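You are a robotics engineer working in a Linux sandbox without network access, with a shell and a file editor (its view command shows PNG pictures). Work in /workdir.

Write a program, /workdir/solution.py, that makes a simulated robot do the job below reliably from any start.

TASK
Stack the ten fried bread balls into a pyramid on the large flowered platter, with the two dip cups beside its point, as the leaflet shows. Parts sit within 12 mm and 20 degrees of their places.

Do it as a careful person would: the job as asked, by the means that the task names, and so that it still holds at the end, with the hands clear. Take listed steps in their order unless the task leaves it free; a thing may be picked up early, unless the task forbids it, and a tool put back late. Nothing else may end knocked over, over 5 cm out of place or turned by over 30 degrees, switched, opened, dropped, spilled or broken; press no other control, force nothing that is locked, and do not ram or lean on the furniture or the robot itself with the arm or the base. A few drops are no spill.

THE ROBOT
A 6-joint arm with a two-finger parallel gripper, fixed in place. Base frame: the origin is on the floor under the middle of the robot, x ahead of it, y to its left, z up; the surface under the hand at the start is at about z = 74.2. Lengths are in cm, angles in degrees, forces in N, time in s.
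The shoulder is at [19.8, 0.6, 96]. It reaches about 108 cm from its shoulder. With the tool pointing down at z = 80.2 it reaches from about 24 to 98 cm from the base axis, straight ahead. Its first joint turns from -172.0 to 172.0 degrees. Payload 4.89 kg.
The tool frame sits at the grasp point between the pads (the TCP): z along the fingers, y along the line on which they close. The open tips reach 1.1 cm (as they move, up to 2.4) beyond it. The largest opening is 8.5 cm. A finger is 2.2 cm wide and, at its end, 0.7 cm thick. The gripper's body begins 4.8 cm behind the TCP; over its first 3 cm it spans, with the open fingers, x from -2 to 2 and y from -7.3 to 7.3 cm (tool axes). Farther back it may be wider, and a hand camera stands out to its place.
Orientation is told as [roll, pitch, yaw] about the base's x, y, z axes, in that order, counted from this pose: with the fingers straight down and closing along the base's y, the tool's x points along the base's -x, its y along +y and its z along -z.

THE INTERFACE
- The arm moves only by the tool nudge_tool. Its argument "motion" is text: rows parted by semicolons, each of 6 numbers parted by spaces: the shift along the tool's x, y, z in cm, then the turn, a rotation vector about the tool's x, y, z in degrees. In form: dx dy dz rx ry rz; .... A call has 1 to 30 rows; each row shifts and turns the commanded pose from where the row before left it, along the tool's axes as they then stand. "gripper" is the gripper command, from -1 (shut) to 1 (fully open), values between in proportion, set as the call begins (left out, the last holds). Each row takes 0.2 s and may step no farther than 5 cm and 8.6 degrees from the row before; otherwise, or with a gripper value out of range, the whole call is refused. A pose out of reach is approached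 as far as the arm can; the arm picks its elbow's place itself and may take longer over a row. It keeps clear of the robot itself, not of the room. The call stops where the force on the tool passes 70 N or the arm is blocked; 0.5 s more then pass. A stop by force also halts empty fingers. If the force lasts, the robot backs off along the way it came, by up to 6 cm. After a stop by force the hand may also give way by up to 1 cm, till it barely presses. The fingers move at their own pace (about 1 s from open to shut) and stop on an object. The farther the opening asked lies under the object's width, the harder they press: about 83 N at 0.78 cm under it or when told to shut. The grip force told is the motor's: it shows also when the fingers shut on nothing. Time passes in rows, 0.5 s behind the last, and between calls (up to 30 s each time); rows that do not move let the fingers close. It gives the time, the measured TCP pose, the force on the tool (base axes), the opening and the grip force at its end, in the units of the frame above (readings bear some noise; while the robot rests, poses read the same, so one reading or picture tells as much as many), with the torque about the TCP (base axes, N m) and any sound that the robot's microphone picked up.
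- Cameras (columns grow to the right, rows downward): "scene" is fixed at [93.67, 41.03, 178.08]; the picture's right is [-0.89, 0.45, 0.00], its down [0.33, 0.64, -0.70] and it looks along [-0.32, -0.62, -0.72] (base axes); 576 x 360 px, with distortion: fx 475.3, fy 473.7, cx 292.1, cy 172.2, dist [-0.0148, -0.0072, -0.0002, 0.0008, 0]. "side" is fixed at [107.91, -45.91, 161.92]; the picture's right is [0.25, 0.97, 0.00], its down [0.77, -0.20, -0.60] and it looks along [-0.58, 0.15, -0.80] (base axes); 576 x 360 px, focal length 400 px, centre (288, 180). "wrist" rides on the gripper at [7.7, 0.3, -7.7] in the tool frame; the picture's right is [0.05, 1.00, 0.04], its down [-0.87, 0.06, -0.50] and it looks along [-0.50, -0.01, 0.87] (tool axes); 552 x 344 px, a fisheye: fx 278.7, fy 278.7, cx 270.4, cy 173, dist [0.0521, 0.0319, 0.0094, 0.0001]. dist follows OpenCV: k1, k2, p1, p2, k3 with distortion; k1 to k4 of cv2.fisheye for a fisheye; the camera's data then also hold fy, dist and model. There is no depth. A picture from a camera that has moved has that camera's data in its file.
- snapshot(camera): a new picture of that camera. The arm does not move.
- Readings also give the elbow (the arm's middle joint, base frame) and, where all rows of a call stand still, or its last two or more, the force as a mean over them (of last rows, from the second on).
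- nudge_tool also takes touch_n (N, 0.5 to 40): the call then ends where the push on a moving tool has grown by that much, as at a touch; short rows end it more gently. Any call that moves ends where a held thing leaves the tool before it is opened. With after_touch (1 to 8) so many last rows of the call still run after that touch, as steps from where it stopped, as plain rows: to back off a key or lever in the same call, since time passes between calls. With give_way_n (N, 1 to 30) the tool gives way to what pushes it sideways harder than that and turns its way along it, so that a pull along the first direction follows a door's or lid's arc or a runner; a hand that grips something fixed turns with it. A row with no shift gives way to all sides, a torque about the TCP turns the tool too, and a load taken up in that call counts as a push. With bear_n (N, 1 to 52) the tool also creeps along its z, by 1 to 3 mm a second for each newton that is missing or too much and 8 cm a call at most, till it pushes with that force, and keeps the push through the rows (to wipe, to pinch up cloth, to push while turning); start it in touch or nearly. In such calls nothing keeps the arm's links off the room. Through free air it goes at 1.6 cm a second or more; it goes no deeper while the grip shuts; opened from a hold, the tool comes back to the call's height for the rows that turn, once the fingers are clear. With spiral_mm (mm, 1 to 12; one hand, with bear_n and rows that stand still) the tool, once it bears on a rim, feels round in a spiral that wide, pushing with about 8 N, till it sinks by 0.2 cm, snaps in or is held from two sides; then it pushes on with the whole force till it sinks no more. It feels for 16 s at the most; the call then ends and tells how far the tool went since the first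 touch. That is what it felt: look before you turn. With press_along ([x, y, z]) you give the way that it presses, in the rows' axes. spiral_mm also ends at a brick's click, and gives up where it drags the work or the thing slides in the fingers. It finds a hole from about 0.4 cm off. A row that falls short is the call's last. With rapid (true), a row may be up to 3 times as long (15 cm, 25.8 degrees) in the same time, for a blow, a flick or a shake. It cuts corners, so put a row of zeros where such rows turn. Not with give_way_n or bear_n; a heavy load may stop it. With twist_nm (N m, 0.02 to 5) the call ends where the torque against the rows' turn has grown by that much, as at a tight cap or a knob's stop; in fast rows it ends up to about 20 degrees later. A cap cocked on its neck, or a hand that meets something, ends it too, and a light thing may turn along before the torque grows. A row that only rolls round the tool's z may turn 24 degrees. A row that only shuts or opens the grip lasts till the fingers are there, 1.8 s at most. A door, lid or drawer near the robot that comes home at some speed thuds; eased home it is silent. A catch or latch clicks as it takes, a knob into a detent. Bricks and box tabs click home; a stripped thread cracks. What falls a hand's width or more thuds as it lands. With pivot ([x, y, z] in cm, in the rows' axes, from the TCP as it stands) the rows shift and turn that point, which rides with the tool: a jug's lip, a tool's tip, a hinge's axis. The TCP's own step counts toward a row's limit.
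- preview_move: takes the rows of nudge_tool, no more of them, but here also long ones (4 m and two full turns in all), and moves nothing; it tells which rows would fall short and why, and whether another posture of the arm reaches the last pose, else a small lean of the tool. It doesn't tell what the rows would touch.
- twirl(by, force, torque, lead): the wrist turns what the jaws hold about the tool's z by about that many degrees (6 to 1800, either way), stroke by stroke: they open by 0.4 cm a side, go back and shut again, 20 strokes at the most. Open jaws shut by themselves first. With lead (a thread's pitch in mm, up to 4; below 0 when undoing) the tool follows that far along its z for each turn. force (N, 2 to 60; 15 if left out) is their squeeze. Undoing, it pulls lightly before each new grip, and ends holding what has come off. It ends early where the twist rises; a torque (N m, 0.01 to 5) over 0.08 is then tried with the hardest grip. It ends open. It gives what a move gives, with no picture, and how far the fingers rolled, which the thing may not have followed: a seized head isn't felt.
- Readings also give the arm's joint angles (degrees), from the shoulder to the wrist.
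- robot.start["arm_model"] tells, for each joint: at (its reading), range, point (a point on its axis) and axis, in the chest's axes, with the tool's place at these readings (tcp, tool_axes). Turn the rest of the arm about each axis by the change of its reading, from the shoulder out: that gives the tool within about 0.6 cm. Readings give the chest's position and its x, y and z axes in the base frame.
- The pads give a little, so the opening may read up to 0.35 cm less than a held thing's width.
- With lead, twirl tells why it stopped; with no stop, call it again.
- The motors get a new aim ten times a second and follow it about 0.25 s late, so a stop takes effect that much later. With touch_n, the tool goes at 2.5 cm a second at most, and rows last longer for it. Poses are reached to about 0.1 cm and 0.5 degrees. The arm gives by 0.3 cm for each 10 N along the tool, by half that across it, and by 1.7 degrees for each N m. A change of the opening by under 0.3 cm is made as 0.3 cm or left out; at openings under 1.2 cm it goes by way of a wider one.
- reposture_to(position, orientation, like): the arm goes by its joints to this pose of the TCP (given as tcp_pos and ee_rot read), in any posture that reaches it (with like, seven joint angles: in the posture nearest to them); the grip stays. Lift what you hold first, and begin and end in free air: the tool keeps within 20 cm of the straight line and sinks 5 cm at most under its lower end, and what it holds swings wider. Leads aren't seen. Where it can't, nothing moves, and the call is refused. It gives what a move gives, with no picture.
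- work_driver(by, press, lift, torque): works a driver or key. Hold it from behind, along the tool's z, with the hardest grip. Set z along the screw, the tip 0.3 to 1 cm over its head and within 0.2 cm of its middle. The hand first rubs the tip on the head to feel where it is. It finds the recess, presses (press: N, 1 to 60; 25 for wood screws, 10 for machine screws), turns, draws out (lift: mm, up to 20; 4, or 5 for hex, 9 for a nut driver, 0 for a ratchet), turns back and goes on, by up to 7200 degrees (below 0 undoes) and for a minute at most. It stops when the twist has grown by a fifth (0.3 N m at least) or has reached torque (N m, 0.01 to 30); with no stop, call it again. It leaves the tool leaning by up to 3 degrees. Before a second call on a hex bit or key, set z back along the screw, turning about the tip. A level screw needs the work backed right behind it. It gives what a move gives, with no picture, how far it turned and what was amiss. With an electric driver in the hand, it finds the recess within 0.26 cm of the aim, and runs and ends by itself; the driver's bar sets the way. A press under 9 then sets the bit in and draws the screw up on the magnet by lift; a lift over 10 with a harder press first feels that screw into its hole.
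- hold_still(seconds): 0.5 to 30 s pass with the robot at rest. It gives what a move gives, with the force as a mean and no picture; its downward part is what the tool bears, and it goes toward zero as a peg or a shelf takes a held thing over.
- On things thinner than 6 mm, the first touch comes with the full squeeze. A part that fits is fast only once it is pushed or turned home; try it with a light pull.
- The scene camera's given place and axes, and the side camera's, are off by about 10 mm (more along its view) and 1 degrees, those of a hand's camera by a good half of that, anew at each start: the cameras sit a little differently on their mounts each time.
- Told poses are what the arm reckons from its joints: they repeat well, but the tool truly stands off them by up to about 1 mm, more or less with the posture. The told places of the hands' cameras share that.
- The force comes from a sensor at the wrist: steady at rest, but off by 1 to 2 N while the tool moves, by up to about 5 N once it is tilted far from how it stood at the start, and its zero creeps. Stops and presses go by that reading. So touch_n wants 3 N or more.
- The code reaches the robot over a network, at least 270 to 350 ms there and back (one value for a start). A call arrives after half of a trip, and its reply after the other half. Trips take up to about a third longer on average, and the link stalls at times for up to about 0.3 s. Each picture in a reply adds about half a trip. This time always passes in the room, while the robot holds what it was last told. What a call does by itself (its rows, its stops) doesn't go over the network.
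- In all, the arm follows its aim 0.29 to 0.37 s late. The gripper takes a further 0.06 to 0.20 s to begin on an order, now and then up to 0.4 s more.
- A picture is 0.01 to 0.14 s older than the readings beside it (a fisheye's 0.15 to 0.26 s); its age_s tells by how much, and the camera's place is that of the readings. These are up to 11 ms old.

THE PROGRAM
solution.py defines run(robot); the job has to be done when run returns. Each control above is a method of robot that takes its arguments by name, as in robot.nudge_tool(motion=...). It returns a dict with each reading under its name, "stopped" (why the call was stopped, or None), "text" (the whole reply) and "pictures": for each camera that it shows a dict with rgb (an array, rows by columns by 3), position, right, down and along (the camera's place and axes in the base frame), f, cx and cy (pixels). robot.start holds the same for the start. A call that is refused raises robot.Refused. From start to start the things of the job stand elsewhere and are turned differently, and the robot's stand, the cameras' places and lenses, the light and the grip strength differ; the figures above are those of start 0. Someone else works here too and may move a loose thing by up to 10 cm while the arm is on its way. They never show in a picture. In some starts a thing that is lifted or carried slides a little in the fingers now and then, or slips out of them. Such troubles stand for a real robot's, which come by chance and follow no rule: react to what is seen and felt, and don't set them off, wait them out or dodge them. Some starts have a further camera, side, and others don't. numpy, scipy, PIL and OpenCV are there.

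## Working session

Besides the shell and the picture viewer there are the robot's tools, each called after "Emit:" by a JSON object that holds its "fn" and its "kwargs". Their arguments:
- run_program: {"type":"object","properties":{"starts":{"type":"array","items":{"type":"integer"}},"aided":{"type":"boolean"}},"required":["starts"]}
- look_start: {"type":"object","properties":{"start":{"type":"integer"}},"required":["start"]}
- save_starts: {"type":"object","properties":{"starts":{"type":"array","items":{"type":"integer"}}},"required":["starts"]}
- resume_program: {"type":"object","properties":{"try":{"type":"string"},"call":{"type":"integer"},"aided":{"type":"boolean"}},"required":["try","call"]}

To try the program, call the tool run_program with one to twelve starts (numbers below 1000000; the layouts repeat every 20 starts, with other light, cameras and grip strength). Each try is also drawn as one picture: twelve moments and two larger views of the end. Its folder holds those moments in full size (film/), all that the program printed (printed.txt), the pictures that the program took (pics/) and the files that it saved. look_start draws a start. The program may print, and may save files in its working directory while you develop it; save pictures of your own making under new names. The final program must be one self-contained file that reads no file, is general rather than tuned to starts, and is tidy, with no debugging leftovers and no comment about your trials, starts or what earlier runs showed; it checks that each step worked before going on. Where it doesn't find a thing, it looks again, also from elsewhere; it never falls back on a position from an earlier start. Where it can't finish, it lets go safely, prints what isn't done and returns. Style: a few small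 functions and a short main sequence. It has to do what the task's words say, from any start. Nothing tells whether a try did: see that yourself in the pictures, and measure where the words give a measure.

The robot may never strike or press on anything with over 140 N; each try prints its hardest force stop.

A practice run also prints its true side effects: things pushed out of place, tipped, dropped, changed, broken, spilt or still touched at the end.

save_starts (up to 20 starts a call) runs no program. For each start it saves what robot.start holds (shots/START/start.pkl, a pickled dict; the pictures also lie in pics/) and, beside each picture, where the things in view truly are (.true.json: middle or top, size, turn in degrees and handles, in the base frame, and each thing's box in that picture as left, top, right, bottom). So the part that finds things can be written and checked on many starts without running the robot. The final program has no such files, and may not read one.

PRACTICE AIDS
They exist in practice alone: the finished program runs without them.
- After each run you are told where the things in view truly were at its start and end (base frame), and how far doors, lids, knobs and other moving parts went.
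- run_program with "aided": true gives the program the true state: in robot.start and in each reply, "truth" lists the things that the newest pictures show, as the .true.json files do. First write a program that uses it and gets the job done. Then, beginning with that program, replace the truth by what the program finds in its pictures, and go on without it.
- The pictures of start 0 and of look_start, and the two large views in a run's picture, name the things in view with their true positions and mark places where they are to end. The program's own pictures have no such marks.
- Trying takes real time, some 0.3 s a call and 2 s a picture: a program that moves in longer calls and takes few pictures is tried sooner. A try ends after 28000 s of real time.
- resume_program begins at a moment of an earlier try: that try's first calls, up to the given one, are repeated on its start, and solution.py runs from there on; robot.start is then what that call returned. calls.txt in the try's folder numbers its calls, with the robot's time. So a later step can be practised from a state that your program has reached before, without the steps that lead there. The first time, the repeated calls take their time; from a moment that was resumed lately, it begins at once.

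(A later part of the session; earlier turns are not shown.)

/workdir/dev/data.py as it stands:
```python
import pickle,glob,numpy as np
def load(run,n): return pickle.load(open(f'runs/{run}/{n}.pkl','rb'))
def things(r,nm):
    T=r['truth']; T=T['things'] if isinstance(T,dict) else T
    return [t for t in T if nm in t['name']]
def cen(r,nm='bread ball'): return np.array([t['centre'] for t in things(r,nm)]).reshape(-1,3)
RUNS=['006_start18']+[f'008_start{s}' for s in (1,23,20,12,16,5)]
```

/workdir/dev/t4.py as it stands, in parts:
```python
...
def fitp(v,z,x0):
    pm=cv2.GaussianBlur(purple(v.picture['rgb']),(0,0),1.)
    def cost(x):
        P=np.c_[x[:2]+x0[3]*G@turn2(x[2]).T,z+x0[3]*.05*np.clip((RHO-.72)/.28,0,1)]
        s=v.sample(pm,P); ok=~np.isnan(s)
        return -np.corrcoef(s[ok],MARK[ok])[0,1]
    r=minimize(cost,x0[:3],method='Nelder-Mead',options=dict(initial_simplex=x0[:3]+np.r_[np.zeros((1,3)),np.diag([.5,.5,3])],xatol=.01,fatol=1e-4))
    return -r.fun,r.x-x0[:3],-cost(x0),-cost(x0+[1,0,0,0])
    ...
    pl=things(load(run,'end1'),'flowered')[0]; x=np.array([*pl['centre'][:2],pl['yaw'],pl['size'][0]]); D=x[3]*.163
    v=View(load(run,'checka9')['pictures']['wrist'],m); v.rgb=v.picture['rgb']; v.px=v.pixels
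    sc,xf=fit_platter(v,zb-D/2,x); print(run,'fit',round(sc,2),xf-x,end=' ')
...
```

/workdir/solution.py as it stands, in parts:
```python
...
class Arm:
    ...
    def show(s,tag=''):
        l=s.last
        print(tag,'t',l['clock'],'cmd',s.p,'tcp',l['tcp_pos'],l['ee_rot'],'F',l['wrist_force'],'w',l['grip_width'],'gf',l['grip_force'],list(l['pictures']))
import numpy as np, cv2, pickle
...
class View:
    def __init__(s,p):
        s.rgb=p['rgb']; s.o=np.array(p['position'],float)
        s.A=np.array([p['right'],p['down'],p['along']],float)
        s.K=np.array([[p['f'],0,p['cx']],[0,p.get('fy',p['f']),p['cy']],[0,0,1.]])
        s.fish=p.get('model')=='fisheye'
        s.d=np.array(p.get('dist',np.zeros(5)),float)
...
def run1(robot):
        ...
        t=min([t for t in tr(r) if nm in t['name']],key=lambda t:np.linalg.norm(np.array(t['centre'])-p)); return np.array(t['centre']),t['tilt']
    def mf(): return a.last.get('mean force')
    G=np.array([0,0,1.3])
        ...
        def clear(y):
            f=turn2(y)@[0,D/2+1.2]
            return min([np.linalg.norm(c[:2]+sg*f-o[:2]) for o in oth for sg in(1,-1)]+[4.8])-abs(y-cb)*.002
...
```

```bash
cd /workdir
cat > dev/main.py <<'E'
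"""Stack ten bread balls into a pyramid on the flowered platter, with the dip cups beside its point.

The platter is inspected before every move, and the first empty place in the leaflet's order is
filled. After any setback the hand is emptied and the counter is surveyed anew.
Lengths are in cm, angles in degrees; a pose is (x, y, z, roll, pitch, yaw) as the robot tells it.
"""
from collections import namedtuple

import cv2
import numpy as np
from numpy.linalg import norm
from scipy.ndimage import gaussian_filter1d, map_coordinates
from scipy.optimize import least_squares, minimize
from scipy.spatial import cKDTree
from scipy.spatial.transform import Rotation


class Setback(Exception):
    """A step did not work out, or things are not where they were seen."""


# ---------------------------------------------------------------- geometry

UP = np.array([0.0, 0.0, 1.0])
LIFT = np.array([0.0, 0.0, 1.0, 0.0, 0.0, 0.0])
FINGERS_DOWN = Rotation.from_euler("y", 180, degrees=True)
SHOULDER = np.array([6.0, 0.0, 96.0])  # on the first joint's axis
WRIST, WRIST_REACH = np.array([0.0, 0.0, -24.2]), 89.5
ROUGH_COUNTER_Z = 74.2


def unit(vector):
    return vector / norm(vector, axis=-1, keepdims=True)


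def polar(angle, length=1.0):
    return length * np.array([np.cos(np.radians(angle)), np.sin(np.radians(angle)), 0.0])


def apart(a, b):
    return norm(a[:2] - b[:2])


def bearing(point):
    return np.degrees(np.arctan2(point[1] - SHOULDER[1], point[0] - SHOULDER[0]))


def nearest_turn(angle, wanted, period=360):
    return wanted + (angle - wanted + period / 2) % period - period / 2


def attitude(pose):
    return Rotation.from_euler("xyz", pose[3:], degrees=True) * FINGERS_DOWN


def pose_for(target, offset, angles):
    """The pose with `target` at `offset` in the tool frame, leaning outward if reach demands it."""
    upright = Rotation.from_euler("xyz", angles, degrees=True)
    for lean in range(50):
        turn = Rotation.from_rotvec(polar(bearing(target) - 90, lean), degrees=True) * upright
        tool = turn * FINGERS_DOWN
        if norm(target + tool.apply(WRIST - offset) - SHOULDER) < WRIST_REACH:
            return np.r_[target - tool.apply(offset), turn.as_euler("xyz", degrees=True)]
    raise Setback("a place is out of reach")


# ---------------------------------------------------------------- the leaflet
# In platter widths: x to the right, y to the back, z above the middle of a ball on the platter.

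BALL_SIZE, SPACING, LAYER_RISE = 0.163, 0.170, 0.1345
MIDDLE = np.array([0.0, 0.081, 0.0])
Place = namedtuple("Place", "kind at heading needs")


def ball_place(angle, ring, layer, *needs):
    at = MIDDLE + polar(angle, ring * SPACING / np.sqrt(3)) + layer * LAYER_RISE * UP
    return Place("ball", at, angle, set(needs))


PLACES = [
    ball_place(90, 1, 0), ball_place(210, 1, 0), ball_place(330, 1, 0),
    ball_place(30, 2, 0, 0, 2), ball_place(150, 2, 0, 0, 1), ball_place(270, 2, 0, 1, 2),
    ball_place(30, 1, 1, 0, 2, 3), ball_place(150, 1, 1, 0, 1, 4), ball_place(270, 1, 1, 1, 2, 5),
    ball_place(90, 0, 2, 6, 7, 8),
    Place("red cup", np.array([-0.227, -0.219, 0.033]), 40, set()),
    Place("green cup", np.array([0.227, -0.219, 0.033]), 140, set()),
]
KINDS = ("ball", "red cup", "green cup")

# The purple marks on the platter's border: x, y, radius.
FLOWERS = np.array([
    [-270, 459, 23], [5, 461, 12], [-83, 429, 31], [75, 399, 32], [-397, 392, 16],
    [-323, 400, 12], [383, 359, 15], [-205, 359, 11], [-34, 325, 12], [-419, 288, 38],
    [410, 260, 45], [-398, 71, 30], [326, 33, 11], [-460, 4, 12], [463, -8, 11],
    [-325, -34, 11], [402, -75, 34], [-409, -260, 44], [423, -295, 46], [33, -326, 12],
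    [-381, -358, 15], [204, -361, 11], [-70, -399, 31], [396, -397, 17], [321, -402, 12],
    [83, -428, 32], [269, -460, 21], [-7, -461, 12]]) / 1000


# ---------------------------------------------------------------- pictures

class View:
    """A picture with its camera; `mount` corrects the camera's told place and axes."""

    def __init__(self, picture, mount):
        self.picture = picture
        self.remount(mount)
        self.lens = np.array([[picture["f"], 0, picture["cx"]],
                              [0, picture.get("fy", picture["f"]), picture["cy"]], [0, 0, 1.0]])
        self.dist = np.array(picture.get("dist", np.zeros(5)), float)
        self.fisheye = picture.get("model") == "fisheye"
        rgb = picture["rgb"].astype(np.float32)
        red, green, blue = cv2.GaussianBlur(rgb, (0, 0), 0.8).transpose(2, 0, 1)
        purple = (0.7 * np.minimum(red, blue) + 0.3 * blue - green) / ((red + green + blue) / 3 + 40)
        r, g, b = np.log(red + 8), np.log(green + 8), np.log(blue + 8)
        self.tints = {"ball": r - b, "red cup": r - g, "green cup": 1.5 * g - 0.5 * r - b,
                      "platter": cv2.GaussianBlur(np.clip(purple, 0, 0.3), (0, 0), 1.0),
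                      "red": r - g, "yellow": g - b, "grey": rgb[..., :2].mean(2)}

    def remount(self, mount):
        axes = np.array([self.picture[name] for name in ("right", "down", "along")], float)
        self.origin = np.array(self.picture["position"], float) + mount[:3] @ axes
        self.axes = Rotation.from_rotvec(mount[3:], degrees=True).as_matrix() @ axes

    def pixels(self, points):
        local = (points - self.origin) @ self.axes.T
        aside = np.maximum(norm(local[..., :2], axis=-1), 1e-9)
        angle = np.arctan2(aside, local[..., 2])
        if self.fisheye:
            bent = angle * np.polyval([*self.dist[::-1], 1], angle ** 2)
        else:
            slope = np.tan(np.minimum(angle, 1.0))
            bent = slope * np.polyval([*self.dist[[4, 1, 0]], 1], slope ** 2)
        flat = local[..., :2] * (bent / aside)[..., None]
        return flat * self.lens.diagonal()[:2] + self.lens[:2, 2]

    def ray(self, column, row):
        undistort = cv2.fisheye.undistortPoints if self.fisheye else cv2.undistortPoints
        flat = undistort(np.array([[[column, row]]], float), self.lens, self.dist)
        return unit(np.append(flat, 1) @ self.axes)

    def sample(self, tint, points, outside=np.nan):
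        at = self.pixels(points)
        return map_coordinates(self.tints[tint], [at[..., 1], at[..., 0]], order=1, cval=outside)


def grid(xs, ys, z=0.0):
    return np.stack(np.broadcast_arrays(xs[:, None], ys, z), -1)


def contrast(grey, fine, coarse):
    return cv2.GaussianBlur(grey, (0, 0), fine) / (cv2.GaussianBlur(grey, (0, 0), coarse) + 5) - 1


# ---------------------------------------------------------------- finding the platter
# A platter is (x, y, yaw, width).

def on_platter(platter, z, points):
    x, y, yaw, width = platter
    return [x, y, z] + width * points @ np.array([polar(yaw), polar(yaw + 90), UP])


def rim_share(points):
    """How far out points in platter widths lie: 0 in the middle, 1 on the rounded square rim."""
    return norm(2 * points[..., :2], 4, axis=-1)


def border_pattern():
    """Points on the platter's rising border, and how purple each of them is."""
    points = grid(*[np.arange(-0.5, 0.5, 0.008)] * 2)
    points = points[(rim_share(points) > 0.6) & (rim_share(points) < 0.97)]
    points[:, 2] = 0.05 * np.clip((rim_share(points) - 0.72) / 0.28, 0, 1)
    outside = (norm(points[:, None, :2] - FLOWERS[:, :2], axis=2) - FLOWERS[:, 2]).min(1)
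    return points, 1 / (1 + np.exp(outside / 0.005))


BORDER, BORDER_PURPLE = border_pattern()


def search_platter(view, floor):
    """The best coarse match of the flowers anywhere on the counter: (score, platter)."""
    ground = grid(np.arange(-20, 120, 0.5), np.arange(-110, 110, 0.5), floor + 0.6)
    seen = cv2.GaussianBlur(view.sample("platter", ground, 0), (0, 0), 1.0)
    seen += np.random.default_rng(0).normal(0, 0.005, seen.shape).astype(np.float32)
    window = grid(*[np.arange(-32, 33) * 0.5] * 2)[..., None, :2]
    spread = FLOWERS[:, 2] ** 2 / 2 + 0.00125
    best = (-1,)
    for width in (25, 27, 29):
        for yaw in range(0, 180, 8):
            marks = on_platter((0, 0, yaw, width), 0, FLOWERS)[:, :2]
            blots = np.exp(-((window - marks) ** 2).sum(-1) / width ** 2 / spread)
            drawn = (blots @ (FLOWERS[:, 2] ** 2 / spread)).astype(np.float32)
            _, score, _, (j, i) = cv2.minMaxLoc(cv2.matchTemplate(seen, drawn, cv2.TM_CCOEFF_NORMED))
            middle = ground[i + 32, j + 32, :2]
            best = max(best, (score, *middle, nearest_turn(yaw, bearing(middle) - 90, 180), width))
    return best[0], np.array(best[1:])


def platter_match(view, floor, platter):
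    seen = view.sample("platter", on_platter(platter, floor, BORDER))
    shown = ~np.isnan(seen)
    if shown.sum() < 500 or not seen[shown].any():
        return 0.0
    return np.corrcoef(seen[shown], BORDER_PURPLE[shown])[0, 1]


def fit_platter(view, floor, guess):
    simplex = guess + np.r_[np.zeros((1, 4)), np.diag([0.5, 0.5, 3, 0.8])]
    fit = minimize(lambda platter: -platter_match(view, floor, platter), guess, method="Nelder-Mead",
                   options=dict(initial_simplex=simplex, xatol=0.01, fatol=1e-4))
    return -fit.fun, fit.x


# ---------------------------------------------------------------- finding round things

SPOKES = np.array([polar(angle)[:2] for angle in range(0, 360, 6)])
Round = namedtuple("Round", "centre radius share hue")


def fit_circle(points, tolerance):
    """The circle of about unit radius through most points: middle, radius, points on it."""
    rows, sums = np.c_[2 * points, np.ones(len(points))], (points ** 2).sum(1)
    picks = np.random.default_rng(0).integers(len(points), size=(150, 3))
    fits = (np.linalg.pinv(rows[picks]) @ sums[picks][..., None])[..., 0]
    for _ in range(3):
        radii = np.sqrt(np.abs(fits[:, 2] + (fits[:, :2] ** 2).sum(1)))
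        misses = np.abs(norm(points - fits[:, None, :2], axis=2) - radii[:, None])
        best = np.argmin(np.minimum(misses, tolerance).sum(1) + 99 * (np.abs(radii - 1) > 0.25))
        middle, on_it = fits[best, :2], misses[best] < tolerance
        fits = np.linalg.lstsq(rows[on_it], sums[on_it], rcond=None)[0][None]
    return middle, radii[best], on_it.sum()


def trace(view, kind, guess, radius):
    """Fit the outline of a ball, or of the sauce in a cup, that is at the height of `guess`."""
    centre, spoke = guess, np.arange(len(SPOKES))
    for play in (0.57, 0.32):
        normal = unit(view.origin - centre) if kind == "ball" else UP
        across = unit(np.cross(normal, view.axes[1]))
        plane = radius * np.array([across, np.cross(normal, across)])
        rings = np.arange(1 - play, 1 + play, 0.01)[:, None, None] * SPOKES
        tint = view.sample(kind, centre + rings @ plane)
        step = np.nan_to_num(gaussian_filter1d(tint, 2.5, axis=0, order=1))[12:-12].argmin(0) + 12
        inner = np.median(np.nan_to_num(tint[0]))
        outer = np.minimum(tint[step + 6, spoke], tint[step + 12, spoke])
        edge = outer < np.minimum(tint[step - 12, spoke], inner) - max(0.15, 0.22 * inner)
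        if edge.sum() < 12:
            return None
        pixel = norm(centre - view.origin) / view.lens[0, 0] / radius
        middle, scale, count = fit_circle(rings[step, spoke][edge], max(0.04, 0.8 * pixel))
        if not 0.6 < scale < 1.4:
            return None
        centre, radius = centre + middle @ plane, radius * scale
    hue = [np.median(view.sample(name, centre + 0.5 * SPOKES @ plane, 0)) for name in ("red", "yellow")]
    depth = (guess[2] - view.origin[2]) / (centre[2] - view.origin[2])
    return Round(view.origin + depth * (centre - view.origin), depth * radius, count / len(SPOKES), hue)


def spot(view, kind, z, radius):
    """All round patches with the tint of `kind` that have about this radius at height z."""
    tint = cv2.medianBlur(view.tints[kind], 5)
    tried, found = [], []
    for level in np.arange(1.5, 0.2, -0.12):
        inset = cv2.distanceTransform((tint > level).astype(np.uint8), cv2.DIST_L2, 5)
        peaks = (inset > 4) & (inset < 100) & (inset == cv2.dilate(inset, np.ones((11, 11))))
        for row, column in np.argwhere(peaks):
            ray = view.ray(column, row)
            distance = (z - view.origin[2]) / min(ray[2], -0.01)
            guess = view.origin + distance * ray
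            if (ray[2] > -0.5 or not 0.55 < inset[row, column] * distance / view.lens[0, 0] / radius < 1.3
                    or any(apart(guess, other) < 0.3 * radius for other in tried)
                    or any(apart(guess, other.centre) < radius for other in found)):
                continue
            tried.append(guess)
            patch = trace(view, kind, guess, radius)
            if (patch and patch.share >= 0.4 and 0.8 < patch.radius / radius < 1.22
                    and all(apart(patch.centre, other.centre) > radius for other in found)):
                found.append(patch)
    return found


def has_colour(kind, hue, ball_hue):
    """Colours are judged against that of the balls, as the camera's cast is not known."""
    (red, yellow), (ball_red, ball_yellow) = hue, ball_hue
    if kind == "ball":
        return (np.abs(red - ball_red) < 0.18) & (yellow > 0.5 * ball_yellow)
    if kind == "red cup":
        return red > ball_red + 0.2
    return (red < ball_red - 0.3) & (yellow - red / 2 > 0.3)


def relief(left, right, centre, ball_hue):
    """Points on ball-coloured surfaces above the level of `centre`, from a level stereo pair."""
    along, cell = unit((right.origin - left.origin) * [1, 1, 0]), 0.07
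    ground = grid(np.arange(-17, 17, cell), np.arange(-21, 17, cell))
    ground = centre + ground @ np.array([np.cross(UP, along), along, UP])
    pair = [np.clip(128 + 250 * contrast(view.sample("grey", ground, 0), 0.7, 6), 0, 255).astype(np.uint8)
            for view in (left, right)]
    matcher = cv2.StereoSGBM_create(-4, 64, 5, P1=200, P2=1600, disp12MaxDiff=1, uniquenessRatio=10,
                                    preFilterCap=63, mode=cv2.STEREO_SGBM_MODE_HH)
    shift = np.maximum(matcher.compute(*pair) / 16 * cell, 0)
    hue = [cv2.blur(left.sample(name, ground, 0), (5, 5)) for name in ("red", "yellow")]
    crust = cv2.erode(has_colour("ball", hue, ball_hue).astype(np.uint8), np.ones((5, 5)))
    rise = shift / (shift + norm(right.origin - left.origin))
    return (ground + rise[..., None] * (left.origin - ground))[(shift > 0) & (crust > 0)]


def spheres(points, radius):
    """The centres of the spheres of this radius that show well in a relief."""
    points = points[np.unique(np.round(points / 0.2), axis=0, return_index=True)[1]]
    random, centres = np.random.default_rng(0), []
    while len(points) > 50:
        patches = points[cKDTree(points).query(random.choice(points, 200), 40)[1]]
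        middles = patches.mean(1)
        normals = np.linalg.svd(patches - middles[:, None], full_matrices=False)[2][:, 2]
        guesses = middles - radius * normals * np.sign(normals[:, 2:])
        votes = (np.abs(norm(points - guesses[:, None], axis=2) - radius) < 0.2).sum(1)
        if votes.max() < 60:
            break
        centre = guesses[votes.argmax()]
        for _ in range(2):
            skin = points[np.abs(norm(points - centre, axis=1) - radius) < 0.3]
            centre = least_squares(lambda c: norm(skin - c, axis=1) - radius, centre,
                                   loss="cauchy", f_scale=0.07).x
        above = norm(points - centre, axis=1) - radius
        if (np.abs(above) < 0.15).sum() > 35 * radius ** 2:
            centres.append(centre)
        points = points[above > 0.3]
    return centres


def has_slid(before, after, centre):
    """Whether the crust of the ball held at `centre` has shifted between two wrist pictures."""
    at = tuple(after.pixels(centre))
    old, new = [cv2.getRectSubPix(contrast(view.tints["grey"], 1, 5), (side, side), at)
                for view, side in ((before, 51), (after, 91))]
    _, score, _, corner = cv2.minMaxLoc(cv2.matchTemplate(new, old, cv2.TM_CCOEFF_NORMED))
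    return score < 0.3 or norm(np.subtract(corner, 20)) > 4


# ---------------------------------------------------------------- the hand

FULL_OPENING = 8.5
SIGHT = np.array([-0.26, 0.0, 0.966])  # a line of sight past the fingers, in the tool frame
HAND_OUTLINE = np.array([[x * sx, y * sy, z] for sx in (1, -1) for sy in (1, -1) for x, y, z in (
    (1.1, 3.0, 1.9), (1.1, 3.7, 1.9), (0, 3.7, 1.9), (0, 4.6, -0.5), (0, 6, -2.5), (2, 7.3, -4.8))])
Load = namedtuple("Load", "kind origin offset grasp")


class Hand:
    def __init__(self, robot):
        self.robot, self.reading, self.load = robot, robot.start, None
        self.opening = FULL_OPENING
        camera = robot.start["pictures"]["wrist"]["position"]
        self.camera = attitude(self.pose).inv().apply(camera - self.pose[:3])

    @property
    def pose(self):
        return np.r_[self.reading["tcp_pos"], self.reading["ee_rot"]].astype(float)

    def send(self, rows, **options):
        for first in range(0, len(rows), 30):
            motion = "; ".join(" ".join(f"{v:.4f}" for v in row) for row in rows[first:first + 30])
            self.reading = self.robot.nudge_tool(motion=motion, **options)
            if self.reading["stopped"]:
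                raise Setback(self.reading["stopped"])

    def move(self, *waypoints, step=4.0, rest=2, **options):
        """Go through these poses in straight lines, turning the wrist within its range."""
        corners = [np.r_[p[:5], nearest_turn(p[5], bearing(p) - 13)] for p in (self.pose, *waypoints)]
        path = corners[:1]
        for a, b in zip(corners, corners[1:]):
            count = int(max(norm((b - a)[:3]) / step, norm((b - a)[3:]) / 6.5)) + 1
            path += list(np.linspace(a, b, count + 1)[1:])
        rows = [np.r_[attitude(a).inv().apply((b - a)[:3]),
                      (attitude(a).inv() * attitude(b)).as_rotvec(degrees=True)]
                for a, b in zip(path, path[1:])]
        self.send(rows + [np.zeros(6)] * rest, **options)

    def travel(self, goal, clear_z):
        """Go up, across and down again, so that the way across is no lower than `clear_z`."""
        self.move(*[pose + LIFT * max(clear_z - pose[2], 0) for pose in (self.pose, goal)], goal)

    def open_to(self, opening):
        self.opening = opening
        self.send([np.zeros(6)] * 2, gripper=float(2 * opening / FULL_OPENING - 1))

    def grip_force(self):
        forces = [self.reading["grip_force"]]
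        for _ in range(2):
            self.send([np.zeros(6)])
            forces.append(self.reading["grip_force"])
        return np.mean(forces)

    def close_on(self, width, squeezes, force):
        """Close in the shortest strokes, as a long one dents, until the grip has this force."""
        for squeeze in squeezes:
            for to_go in (0.63, 0.32, 0.0):
                self.open_to(width - squeeze + to_go)
            if self.grip_force() > force:
                return
        raise Setback("the fingers closed on nothing")

    def holds(self):
        if self.load and self.grip_force() < 0.6:
            self.open_to(self.opening - 0.31)
            if self.grip_force() < 0.7:
                self.load = None
        return self.load is not None

    def let_go(self, opening):
        self.load = None
        self.open_to(max(opening, self.opening))
        self.move(self.pose + 5 * LIFT, step=1.5, rest=1)
        self.open_to(FULL_OPENING)


# ---------------------------------------------------------------- what is where

class Scene:
    """What has been seen. A ball is located by its middle, a cup by the middle of its rim."""

    def __init__(self, hand):
        self.hand, self.mount, self.calibrated = hand, np.zeros(6), False
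        self.level = ROUGH_COUNTER_Z + 2.6  # of the middle of a ball on a plate, until it is measured
        self.size = 4.4  # of a ball or cup, likewise
        self.platter = self.match = self.ball_hue = None
        self.loose, self.served = {kind: [] for kind in KINDS}, {kind: [] for kind in KINDS}
        self.filled, self.vacated, self.sweeps = set(), [], 0

    @property
    def floor(self):
        return self.level - self.size / 2

    def point(self, at):
        return on_platter(self.platter, self.level, at)

    def is_served(self, centre):
        x, y, yaw, width = self.platter
        return rim_share(np.array([polar(yaw), polar(yaw + 90)]) @ (centre - [x, y, 0]) / width) < 1

    def view(self, camera="wrist"):
        picture = self.hand.robot.snapshot(camera=camera)["pictures"][camera]
        return View(picture, self.mount * (camera == "wrist"))

    def viewpoint(self, target, distance, turn=0, pitch=12):
        return pose_for(target, self.hand.camera + distance * SIGHT, (0, pitch, bearing(target) + turn))

    def look(self, pose):
        self.hand.travel(pose, self.level + 14)
        return self.view()

    def outlines(self, view, kind, raised=0.0):
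        if kind == "ball":
            return spot(view, kind, self.level + raised, 0.52 * self.size)
        return spot(view, kind, self.level + raised + 0.1 * self.size, 0.45 * self.size)

    def see(self, view, kind, raised=0.0, share=0.4):
        return [patch.centre for patch in self.outlines(view, kind, raised)
                if patch.share >= share and has_colour(kind, patch.hue, self.ball_hue)]

    def sweep(self, about):
        """Views of the counter to both sides of a point, from other stations than the last time."""
        spread = (12, 16, 9)[self.sweeps % 3]
        self.sweeps += 1
        for side, inward in ((3, 0), (1, 0), (-1, 0), (-3, 0), (-3, 20), (-1, 20), (1, 20), (3, 20)):
            target = SHOULDER + polar(bearing(about) + side * spread, max(apart(about, SHOULDER) - inward, 30))
            yield self.look(self.viewpoint(np.r_[target[:2], self.level], 40))

    def glances(self):
        for camera in self.hand.robot.start["pictures"]:
            yield self.view(camera)
        yield from self.sweep(SHOULDER + polar(bearing(self.hand.pose), 55))

    def find_platter(self):
        for glance in self.glances():
            score, rough = search_platter(glance, self.floor)
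            if score > 0.5 and apart(rough, SHOULDER) < WRIST_REACH:
                view = self.look(self.viewpoint(np.r_[rough[:2], self.level], 38, pitch=5))
                score, platter = fit_platter(view, self.floor, search_platter(view, self.floor)[1])
                if score > 0.55:
                    self.platter = platter
                    return
        raise Setback("the platter is not to be seen")

    def gather(self, views, kind):
        """The things of a kind off the platter on which two views agree."""
        seen = [centre for view in views for centre in self.see(view, kind, share=0.55)]
        things = []
        while seen:
            group = max(([c for c in seen if apart(c, seed) < 2.2] for seed in seen), key=len)
            if len(group) < 2:
                break
            things.append(np.median(group, 0))
            seen = [centre for centre in seen if apart(centre, things[-1]) > 3.2]
        return [centre for centre in things if not self.is_served(centre)]

    def calibrate(self, views):
        """Learn the balls' colour, and from views round them their height and the camera's mount."""
        hues = [patch.hue for view in views for patch in self.outlines(view, "ball") if patch.share > 0.6]
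        self.ball_hue = np.median(hues, 0) if hues else None
        balls = np.array(self.gather(views, "ball") if hues else [])
        if len(balls) < 3:
            raise Setback("the balls are not to be seen")
        nearest = min(balls, key=lambda ball: apart(ball, SHOULDER))
        plate = balls[norm(balls - nearest, axis=1) < 20].mean(0)
        stations = ((26, -70, 0), (22, -30, 15), (24, 0, -20), (30, 35, 10), (22, 70, -5))
        views = views + [self.look(self.viewpoint(plate, *station)) for station in stations]
        sightings = []
        for view in views:
            seen = np.reshape(self.see(view, "ball", share=0.6), (-1, 3))
            gaps = norm(seen[:, None] - balls, axis=2)
            known = gaps.min(1) < 2.5
            sightings.append((view, gaps.argmin(1)[known], view.pixels(seen[known])))

        def misses(x):
            centres = np.c_[x[7:].reshape(-1, 2), np.full(len(balls), x[6])]
            for view in views:
                view.remount(x[:6])
            errors = [(view.pixels(centres[which]) - at).ravel() for view, which, at in sightings]
            return np.concatenate(errors + [0.3 * x[:6]])

        guess = np.r_[self.mount, self.level, balls[:, :2].ravel()]
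        fit = least_squares(misses, guess, loss="soft_l1", f_scale=0.4).x
        if np.percentile(np.abs(misses(fit)), 80) > 1 or sum(len(s[1]) for s in sightings[-5:]) < 10:
            raise Setback("the views of the balls disagree")
        shadow = 0.2  # an outline takes in a little of the dark under the ball
        self.mount, self.level, self.calibrated = fit[:6], fit[6] + shadow, True

    def survey(self):
        self.find_platter()
        views = list(self.sweep(self.platter))
        if not self.calibrated:
            self.size = BALL_SIZE * self.platter[3]
            self.calibrate(views)
        self.loose = {kind: self.gather(views, kind) for kind in KINDS}

    def inspect(self):
        """Measure the platter and all that is on it, and tell which places are filled."""
        pose = self.viewpoint(self.point(MIDDLE / 2), 27)
        aside = np.r_[polar(pose[5] + 90, 2.5), 0, 0, 0]
        left, right = self.look(pose + aside), self.look(pose - aside)
        self.match, platter = fit_platter(left, self.floor, self.platter)
        if self.match < 0.55:
            raise Setback("the platter has moved")
        self.platter, self.size = platter, BALL_SIZE * platter[3]
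        seen = {kind: self.see(left, kind, 0.5) or self.see(right, kind, 0.5) for kind in KINDS[1:]}
        seen["ball"] = spheres(relief(left, right, self.point(np.zeros(3)), self.ball_hue), self.size / 2)
        self.served = {kind: list(filter(self.is_served, seen[kind])) for kind in KINDS}
        self.filled = {i for i, place in enumerate(PLACES)
                       if any(norm(centre - self.point(place.at)) < 0.7 for centre in self.served[place.kind])}
        for i, place in reversed(list(enumerate(PLACES))):
            if i in self.filled and place.at[2] > 0:
                self.filled |= place.needs  # what bears a ball is there, though hidden
            elif not place.needs <= self.filled:
                self.filled.discard(i)  # a corner would be in the fingers' way

    def strays(self, kind):
        """The things of a kind that are on the platter but not in a place, highest first."""
        places = [self.point(PLACES[i].at) for i in self.filled]
        strays = [c for c in self.served[kind] if all(norm(c - at) > self.size / 2 for at in places)]
        return sorted(strays, key=lambda c: (-round((c[2] - self.level) / 2), -apart(c, self.point(MIDDLE))))

    def spare_place(self, load):
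        """Where a load can be left: a ball on a free spot of a plate, a cup where it came from."""
        spots = [spot for spot in self.vacated if apart(spot, SHOULDER) < WRIST_REACH - 2
                 and all(apart(spot, thing) > 1.2 * self.size for kind in KINDS for thing in self.loose[kind])]
        if load.kind != "ball" or not spots:
            return load.origin
        return min(spots, key=lambda spot: apart(spot, self.hand.pose))


# ---------------------------------------------------------------- moving things

def best_grasp(scene, centre, offset, nearby):
    """The grasp that leaves the hand most room, with its camera toward the robot."""
    rim = np.array([polar(angle) for angle in range(0, 360, 8)])
    rim = scene.point(0.84 * rim / rim_share(rim)[:, None]) - UP
    things = nearby + [thing for kind in KINDS for thing in scene.loose[kind] + scene.served[kind]]
    others = np.array([thing for thing in things if norm(thing - centre) > scene.size / 2] + list(rim))

    def room(pose):
        outline = pose[:3] + attitude(pose).apply(np.vstack([HAND_OUTLINE, scene.hand.camera + 2 * UP]))
        gap = norm(outline[:, None] - others, axis=2).min() - scene.size / 2
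        return min(gap, 1.2, outline[:, 2].min() - scene.floor + 0.5)

    yaws = bearing(scene.platter) + np.array(sorted(range(-90, 90, 6), key=abs))
    return max((pose_for(centre, offset, (0, 0, yaw)) for yaw in yaws), key=room)


def find_again(seen, centre, within, kind):
    found = [other for other in seen if apart(other, centre) < within]
    if not found:
        raise Setback(f"the {kind} is not where it was")
    return found[0]


def pick_up(hand, scene, kind, centre):
    """Measure a thing from close by, see that it has stayed there, and take hold of it."""
    loose, nearby = not scene.is_served(centre), []
    if loose:
        scene.loose[kind] = [other for other in scene.loose[kind] if other is not centre]
        nearby = scene.see(scene.look(scene.viewpoint(centre, 18, pitch=15)), kind)
        centre = find_again(nearby, centre, 2.0, kind)
    offset = UP * (1.3 if kind == "ball" else 0.3)
    grasp = best_grasp(scene, centre, offset, nearby)
    hand.move(hand.pose, grasp + 6 * LIFT) if loose else hand.travel(grasp + 6 * LIFT, scene.level + 14)
    if loose:
        find_again(scene.see(scene.view(), kind), centre, 0.7, kind)
    hand.open_to(scene.size + 1.6)
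    hand.move(grasp + 4 * LIFT, grasp + 0.5 * LIFT, step=1.0, touch_n=8)
    hand.move(grasp)
    if kind == "ball":
        hand.close_on(scene.size, (0.27, 0.40, 0.53), 0.9)
    else:
        hand.close_on(scene.size, (0.54, 0.70), 10)
    hand.load = Load(kind, centre, offset, grasp)
    if loose and kind == "ball":
        scene.vacated.append(centre)


def carry(hand, scene, *waypoints):
    """Bring the load over the last waypoint, just high enough to clear what lies on the way."""
    size, load = scene.size, hand.load
    above, below = (0.5 * size, 0.5 * size) if load.kind == "ball" else (0.2 * size, 0.7 * size)
    corners = [np.r_[p[:5], nearest_turn(p[5], bearing(p) - 13)] for p in (hand.pose, *waypoints)]
    path = np.vstack([np.linspace(a, b, int(apart(a, b) / 2) + 2) for a, b in zip(corners, corners[1:])])
    for pose in path:
        tops = [ball[2] + size / 2 for ball in scene.served["ball"] if apart(ball, pose) < 1.75 * size]
        pose[2] = max([scene.level + above] + tops) + 1.2 + below + load.offset[2]
    hand.move(*path, step=2.2)


def set_down(hand, scene, pose, lowest):
    """Lower the load until it is borne, or is `lowest` above this pose, and let it go."""
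    hand.move(np.r_[pose[:2], hand.pose[2], pose[3:]], pose + 1.2 * LIFT, step=1.0, touch_n=5)
    hand.move(pose + 1.0 * LIFT, rest=5)
    unloaded = hand.reading["mean force"][2]

    def borne(height):
        try:
            hand.move(pose + height * LIFT, rest=4)
        except Setback:
            return True
        return hand.reading["mean force"][2] - unloaded > 1.1

    for height in np.arange(lowest, 0.8, 0.15)[::-1]:
        if borne(height) and borne(height):
            break
    hand.let_go(scene.size + (0.5 if hand.load.kind == "ball" else 1.0))


def put_aside(hand, scene):
    """Leave the load on a spare place, turned only about the upright."""
    load, centre = hand.load, scene.spare_place(hand.load)
    pose = pose_for(centre, load.offset, load.grasp[3:] + UP * (bearing(centre) - bearing(load.origin)))
    carry(hand, scene, pose)
    set_down(hand, scene, pose, -0.6)
    scene.loose[load.kind].append(centre)


def serve(hand, scene, place):
    """Put the load in its place, unless it has slid or the platter has moved on the way."""
    load, gripped = hand.load, scene.view()
    yaw = scene.platter[2] + place.heading
    if load.kind == "ball":
        route, yaw = [place.at], nearest_turn(yaw, bearing(scene.platter), 180)
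    else:
        route = [place.at * [1, 2.5, 1], place.at]  # from the front, clear of the pyramid
    poses = [pose_for(scene.point(at), load.offset, (0, 0, yaw)) for at in route]
    carry(hand, scene, *poses)
    view = scene.view()
    if load.kind == "ball" and has_slid(gripped, view, hand.pose[:3] - load.offset):
        raise Setback("the ball has slid in the fingers")
    if platter_match(view, scene.floor, scene.platter) < 0.7 * scene.match:
        raise Setback("the platter has moved")
    on_balls = load.kind == "ball" and place.at[2] > 0  # these would spread under the lightest push
    set_down(hand, scene, poses[-1], 0.15 if on_balls else -0.6)


def fill(hand, scene, place):
    """Make one move toward filling a place. Strays go first, so that the platter is clear."""
    strays = scene.strays(place.kind)
    sources = strays or sorted(scene.loose[place.kind], key=lambda centre: apart(centre, SHOULDER))
    if not sources:
        raise Setback(f"no {place.kind} is to be seen")
    pick_up(hand, scene, place.kind, sources[0])
    leaning = norm(hand.load.grasp[3:5]) > 0.5
    if leaning or len(strays) > 1:
        put_aside(hand, scene)
    else:
        serve(hand, scene, place)


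def empty_hand(hand, scene):
    if hand.holds():
        put_aside(hand, scene)
    elif hand.opening < FULL_OPENING:
        hand.let_go(scene.size + 0.5)


def withdraw(hand, scene):
    """End with the hand empty and well above everything."""
    for _ in range(3):
        try:
            empty_hand(hand, scene)
            return hand.move(hand.pose + LIFT * max(scene.level + 28 - hand.pose[2], 0))
        except (Setback, hand.robot.Refused) as trouble:
            print("Trouble in withdrawing:", trouble)


def run(robot):
    hand = Hand(robot)
    scene = Scene(hand)
    missing, fewest, idle_rounds, in_doubt = PLACES, len(PLACES), 0, True
    while missing and idle_rounds < 25:
        try:
            if in_doubt:
                empty_hand(hand, scene)
                scene.survey()
            scene.inspect()
            missing = [place for i, place in enumerate(PLACES) if i not in scene.filled]
            idle_rounds = 0 if len(missing) < fewest else idle_rounds + 1
            fewest, in_doubt = min(fewest, len(missing)), False
            if missing:
                fill(hand, scene, missing[0])
        except (Setback, robot.Refused) as trouble:
            print("Looking again:", trouble)
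            idle_rounds, in_doubt = idle_rounds + 2, True
    withdraw(hand, scene)
    if missing:
        print("Not done. Not in place:", ", ".join(place.kind for place in missing))
    else:
        print("The pyramid and both cups are in place.")
E
cat > dev/wrap.py <<'E'


# ======== dev wrapper
import sys, time, traceback, contextlib
np.set_printoptions(precision=2, suppress=True, linewidth=200)
_T = dict(things=[], platter=None, n=0, D=None)
def _things(nm): return [t for t in _T['things'] if nm in t['name']]
_NM = {'ball': 'bread ball', 'red cup': 'tomato', 'green cup': 'mint'}
def _near(kind, p):
    L = _things(_NM[kind])
    if not L: return np.full(3, np.nan), None
    c = lambda t: np.array(t['centre'], float) if kind == 'ball' else np.r_[t['centre'][:2], t['foot_top_z'][1]]
    t = min(L, key=lambda t: norm(c(t) - p)); return c(t), t['tilt']
class _Proxy:
    def __init__(s, r): s.r = r; s.start = r.start; s.Refused = r.Refused; s.calls = 0; s.take(r.start); s.trace = []
    def take(s, q):
        T = q.get('truth')
        if T:
            _T['things'] = T['things'] if isinstance(T, dict) else T
            for t in _things('flowered'): _T['platter'] = np.array([*t['centre'][:2], t['yaw'], t['size'][0]])
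            for t in _things('bread ball'): _T['D'] = t['size'][0]
    def snapshot(s, **k):
        s.calls += 1; q = s.r.snapshot(**k); s.take(q); return q
    def nudge_tool(s, **k):
        s.calls += 1; q = s.r.nudge_tool(**k); s.trace.append(q); s.clock = q['clock']
        snd = [l for l in q['text'].split('\n') if 'sound' in l.lower() or 'heard' in l.lower()]
        if snd: print('   SOUND', s.calls, snd)
        return q
def _after(owner, name, hook):
    f = owner[name] if isinstance(owner, dict) else getattr(owner, name)
    def g(*a, **k):
        _P.trace = []
        out = f(*a, **k)
        try: hook(out, *a, **k)
        except Exception: traceback.print_exc(file=sys.stdout)
        return out
    owner.__setitem__(name, g) if isinstance(owner, dict) else setattr(owner, name, g)
def _h_survey(o, s):
    print('SURVEY call', _P.calls, {k: len(v) for k, v in s.loose.items()}, 'level %.2f' % s.level, 'mount', s.mount, 'hue', s.ball_hue)
def _h_inspect(o, s):
    tp = _T['platter']; msg = ''
    if tp is not None:
        e = s.platter - tp; e[2] = nearest_turn(e[2], 0)
        E = np.array([_near(PLACES[i].kind, s.point(PLACES[i].at))[0] - s.point(PLACES[i].at) for i in sorted(s.filled)]).reshape(-1, 3)
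        msg = 'platter err %s D %.2f/%s true off %s' % (e, s.size, _T['D'], norm(E[:, :2], axis=1)) + (' dz %s' % E[[0, 6, 9], 2] if len(E) > 9 else '')
    seen = np.array([min([norm(c - s.point(PLACES[i].at)) for c in s.served[PLACES[i].kind]]) for i in sorted(s.filled)])
    print('INSPECT call', _P.calls, 't %.0f' % _P.clock, 'filled', len(s.filled), 'strays', [np.round(c, 1).tolist() for k in KINDS for c in s.strays(k)], msg, 'seen', seen[-1:])
def _h_again(o, seen, centre, within, kind):
    print('   look', kind, 'shift', (o - centre)[:2], 'err', o - _near(kind, o)[0], end='')
def _h_close(o, h, *a):
    print('\n   grip', [(q['grip_width'], q['grip_force']) for q in _P.trace[1:]], 'pose', h.pose, 'r %.1f' % apart(h.pose, SHOULDER))
def _h_slid(o, b, a, c):
    t, tl = _near('ball', c); print('   slid', o, 'inhand', t - c, 'tilt', tl)
def _h_down(o, h, s, pose, lowest):
    Q = [q for q in _P.trace[1:] if q.get('mean force') is not None][:-2]
    print('   down', ' '.join('%.2f:%.1f' % (q['tcp_pos'][2] - pose[2], q['mean force'][2] - Q[0]['mean force'][2]) for q in Q[1:]), 'xy', (Q[-1]['tcp_pos'] - pose[:3])[:2], 'gf', Q[-1]['grip_force'])
_run = run
def run(robot):
    global _P
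    _P = _Proxy(robot)
    if not _T['n']:
        _T['n'] = 1; G = globals()
        _after(Scene, 'survey', _h_survey); _after(Scene, 'inspect', _h_inspect); _after(G, 'find_again', _h_again)
        _after(Hand, 'close_on', _h_close); _after(G, 'has_slid', _h_slid); _after(G, 'set_down', _h_down)
    t0 = time.process_time()
    with open('log.txt', 'w') as f, contextlib.redirect_stdout(f):
        try: _run(_P)
        except Exception: traceback.print_exc(file=sys.stdout)
        print('END calls', _P.calls, 'cpu %.0f' % (time.process_time() - t0))
E
cat dev/main.py dev/wrap.py > solution.py; python - <<'E'
import sys,time;sys.path.insert(0,'/workdir/dev')
from main import *
from data import *
import os; os.chdir('/workdir')
np.set_printoptions(precision=2,suppress=True,linewidth=170)
M=pickle.load(open('dev/mounts.pkl','rb'))
class R: pass
for run_ in RUNS[1:]:
    r=R(); r.start=pickle.load(open('shots/%s/start.pkl'%run_[9:],'rb'))
    s=Scene(Hand(r)); s.mount,z,_=M[run_]; s.level=z+.2
    t=time.time(); sc=[(k,search_platter(View(p,np.zeros(6)),s.floor)) for k,p in r.start['pictures'].items()]; print(run_,[(k,round(a,2)) for k,(a,b) in sc],'%.1fs'%(time.time()-t))
    V=lambda n:View(load(run_,n)['pictures']['wrist'],s.mount)
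    v=V('platter'); a,s.platter=fit_platter(v,s.floor,search_platter(v,s.floor)[1]); s.size=.163*s.platter[3]
    views=[V(f'survey{k}') for k in range(3)]
    s.ball_hue=np.median([p.hue for v in views for p in s.outlines(v,'ball')],0)
    t=time.time();print('  ',a,s.platter,s.ball_hue,{k:len(s.gather(views,k)) for k in KINDS},'%.1fs'%(time.time()-t))
    for i in (2,5,7,9):
        it=iter([V(f'checka{i}'),V(f'checkb{i}')]); s.look=lambda p:next(it); t=time.time(); s.inspect(); print('  ',i+1,len(s.served['ball']),s.filled,s.strays('ball'),'%.1fs'%(time.time()-t))
E
```

```text
008_start1 [('scene', 0.75), ('wrist', 0.82), ('side', 0.83)] 1.3s
   0.9442472577009433 [  58.06   -7.23 -108.8    25.41] [0.37 0.37] {'ball': 10, 'red cup': 0, 'green cup': 1} 0.5s
   3 3 {0, 1, 2} [] 0.5s
   6 6 {0, 1, 2, 3, 4, 5} [] 0.5s
   8 5 {0, 1, 2, 3, 4, 5, 6, 7} [] 0.5s
   10 6 {0, 1, 2, 3, 4, 5, 6, 7, 8, 9} [] 0.5s
008_start23 [('scene', 0.81), ('wrist', 0.74), ('side', 0.82)] 1.2s
   0.9442679133749513 [  50.01  -35.92 -113.77   29.  ] [0.29 0.63] {'ball': 7, 'red cup': 0, 'green cup': 1} 0.5s
   3 3 {0, 1, 2} [] 0.9s
   6 6 {0, 1, 2, 3, 4, 5} [] 1.0s
   8 5 {0, 1, 2, 3, 4, 5, 6, 7} [] 1.1s
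   10 5 {0, 1, 2, 3, 4, 5, 6, 7, 8, 9} [] 1.0s
008_start20 [('scene', 0.84), ('wrist', 0.74), ('side', 0.76)] 1.2s
   0.942325845855768 [  50.23  -43.46 -197.53   26.4 ] [0.25 0.47] {'ball': 10, 'red cup': 1, 'green cup': 0} 0.6s
   3 3 {0, 1, 2} [] 0.4s
   6 6 {0, 1, 2, 3, 4, 5} [] 0.5s
   8 6 {0, 1, 2, 3, 4, 5, 6, 7} [] 0.5s
   10 6 {0, 1, 2, 3, 4, 5, 6, 7, 8, 9} [] 0.5s
008_start12 [('scene', 0.71), ('wrist', 0.56), ('side', 0.59)] 1.2s
   0.943370777188504 [  61.9   -33.16 -159.89   27.32] [0.33 0.55] {'ball': 10, 'red cup': 1, 'green cup': 1} 0.7s
   3 3 {0, 1, 2} [] 0.5s
   6 6 {0, 1, 2, 3, 4, 5} [] 0.7s
   8 5 {0, 1, 2, 3, 4, 5, 6, 7} [] 0.6s
   10 6 {0, 1, 2, 3, 4, 5, 6, 7, 8, 9} [] 0.6s
008_start16 [('scene', 0.71), ('wrist', 0.58), ('side', 0.61)] 1.2s
   0.9472216460426135 [  54.48  -38.66 -152.71   26.32] [0.24 0.68] {'ball': 10, 'red cup': 0, 'green cup': 0} 0.3s
   3 3 {0, 1, 2} [] 0.4s
   6 6 {0, 1, 2, 3, 4, 5} [] 0.5s
   8 5 {0, 1, 2, 3, 4, 5, 6, 7} [] 0.5s
   10 4 {0, 1, 2, 3, 4, 5, 6, 7, 8, 9} [] 0.5s
008_start5 [('scene', 0.84), ('wrist', 0.87), ('side', 0.82)] 1.2s
   0.9339221607851169 [  58.57  -26.56 -141.35   27.86] [0.38 0.65] {'ball': 10, 'red cup': 0, 'green cup': 1} 0.6s
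   3 3 {0, 1, 2} [] 0.5s
   6 6 {0, 1, 2, 3, 4, 5} [] 0.6s
   8 6 {0, 1, 2, 3, 4, 5, 6, 7} [] 0.5s
   10 5 {0, 1, 2, 3, 4, 5, 6, 7, 8, 9} [] 0.5s
```

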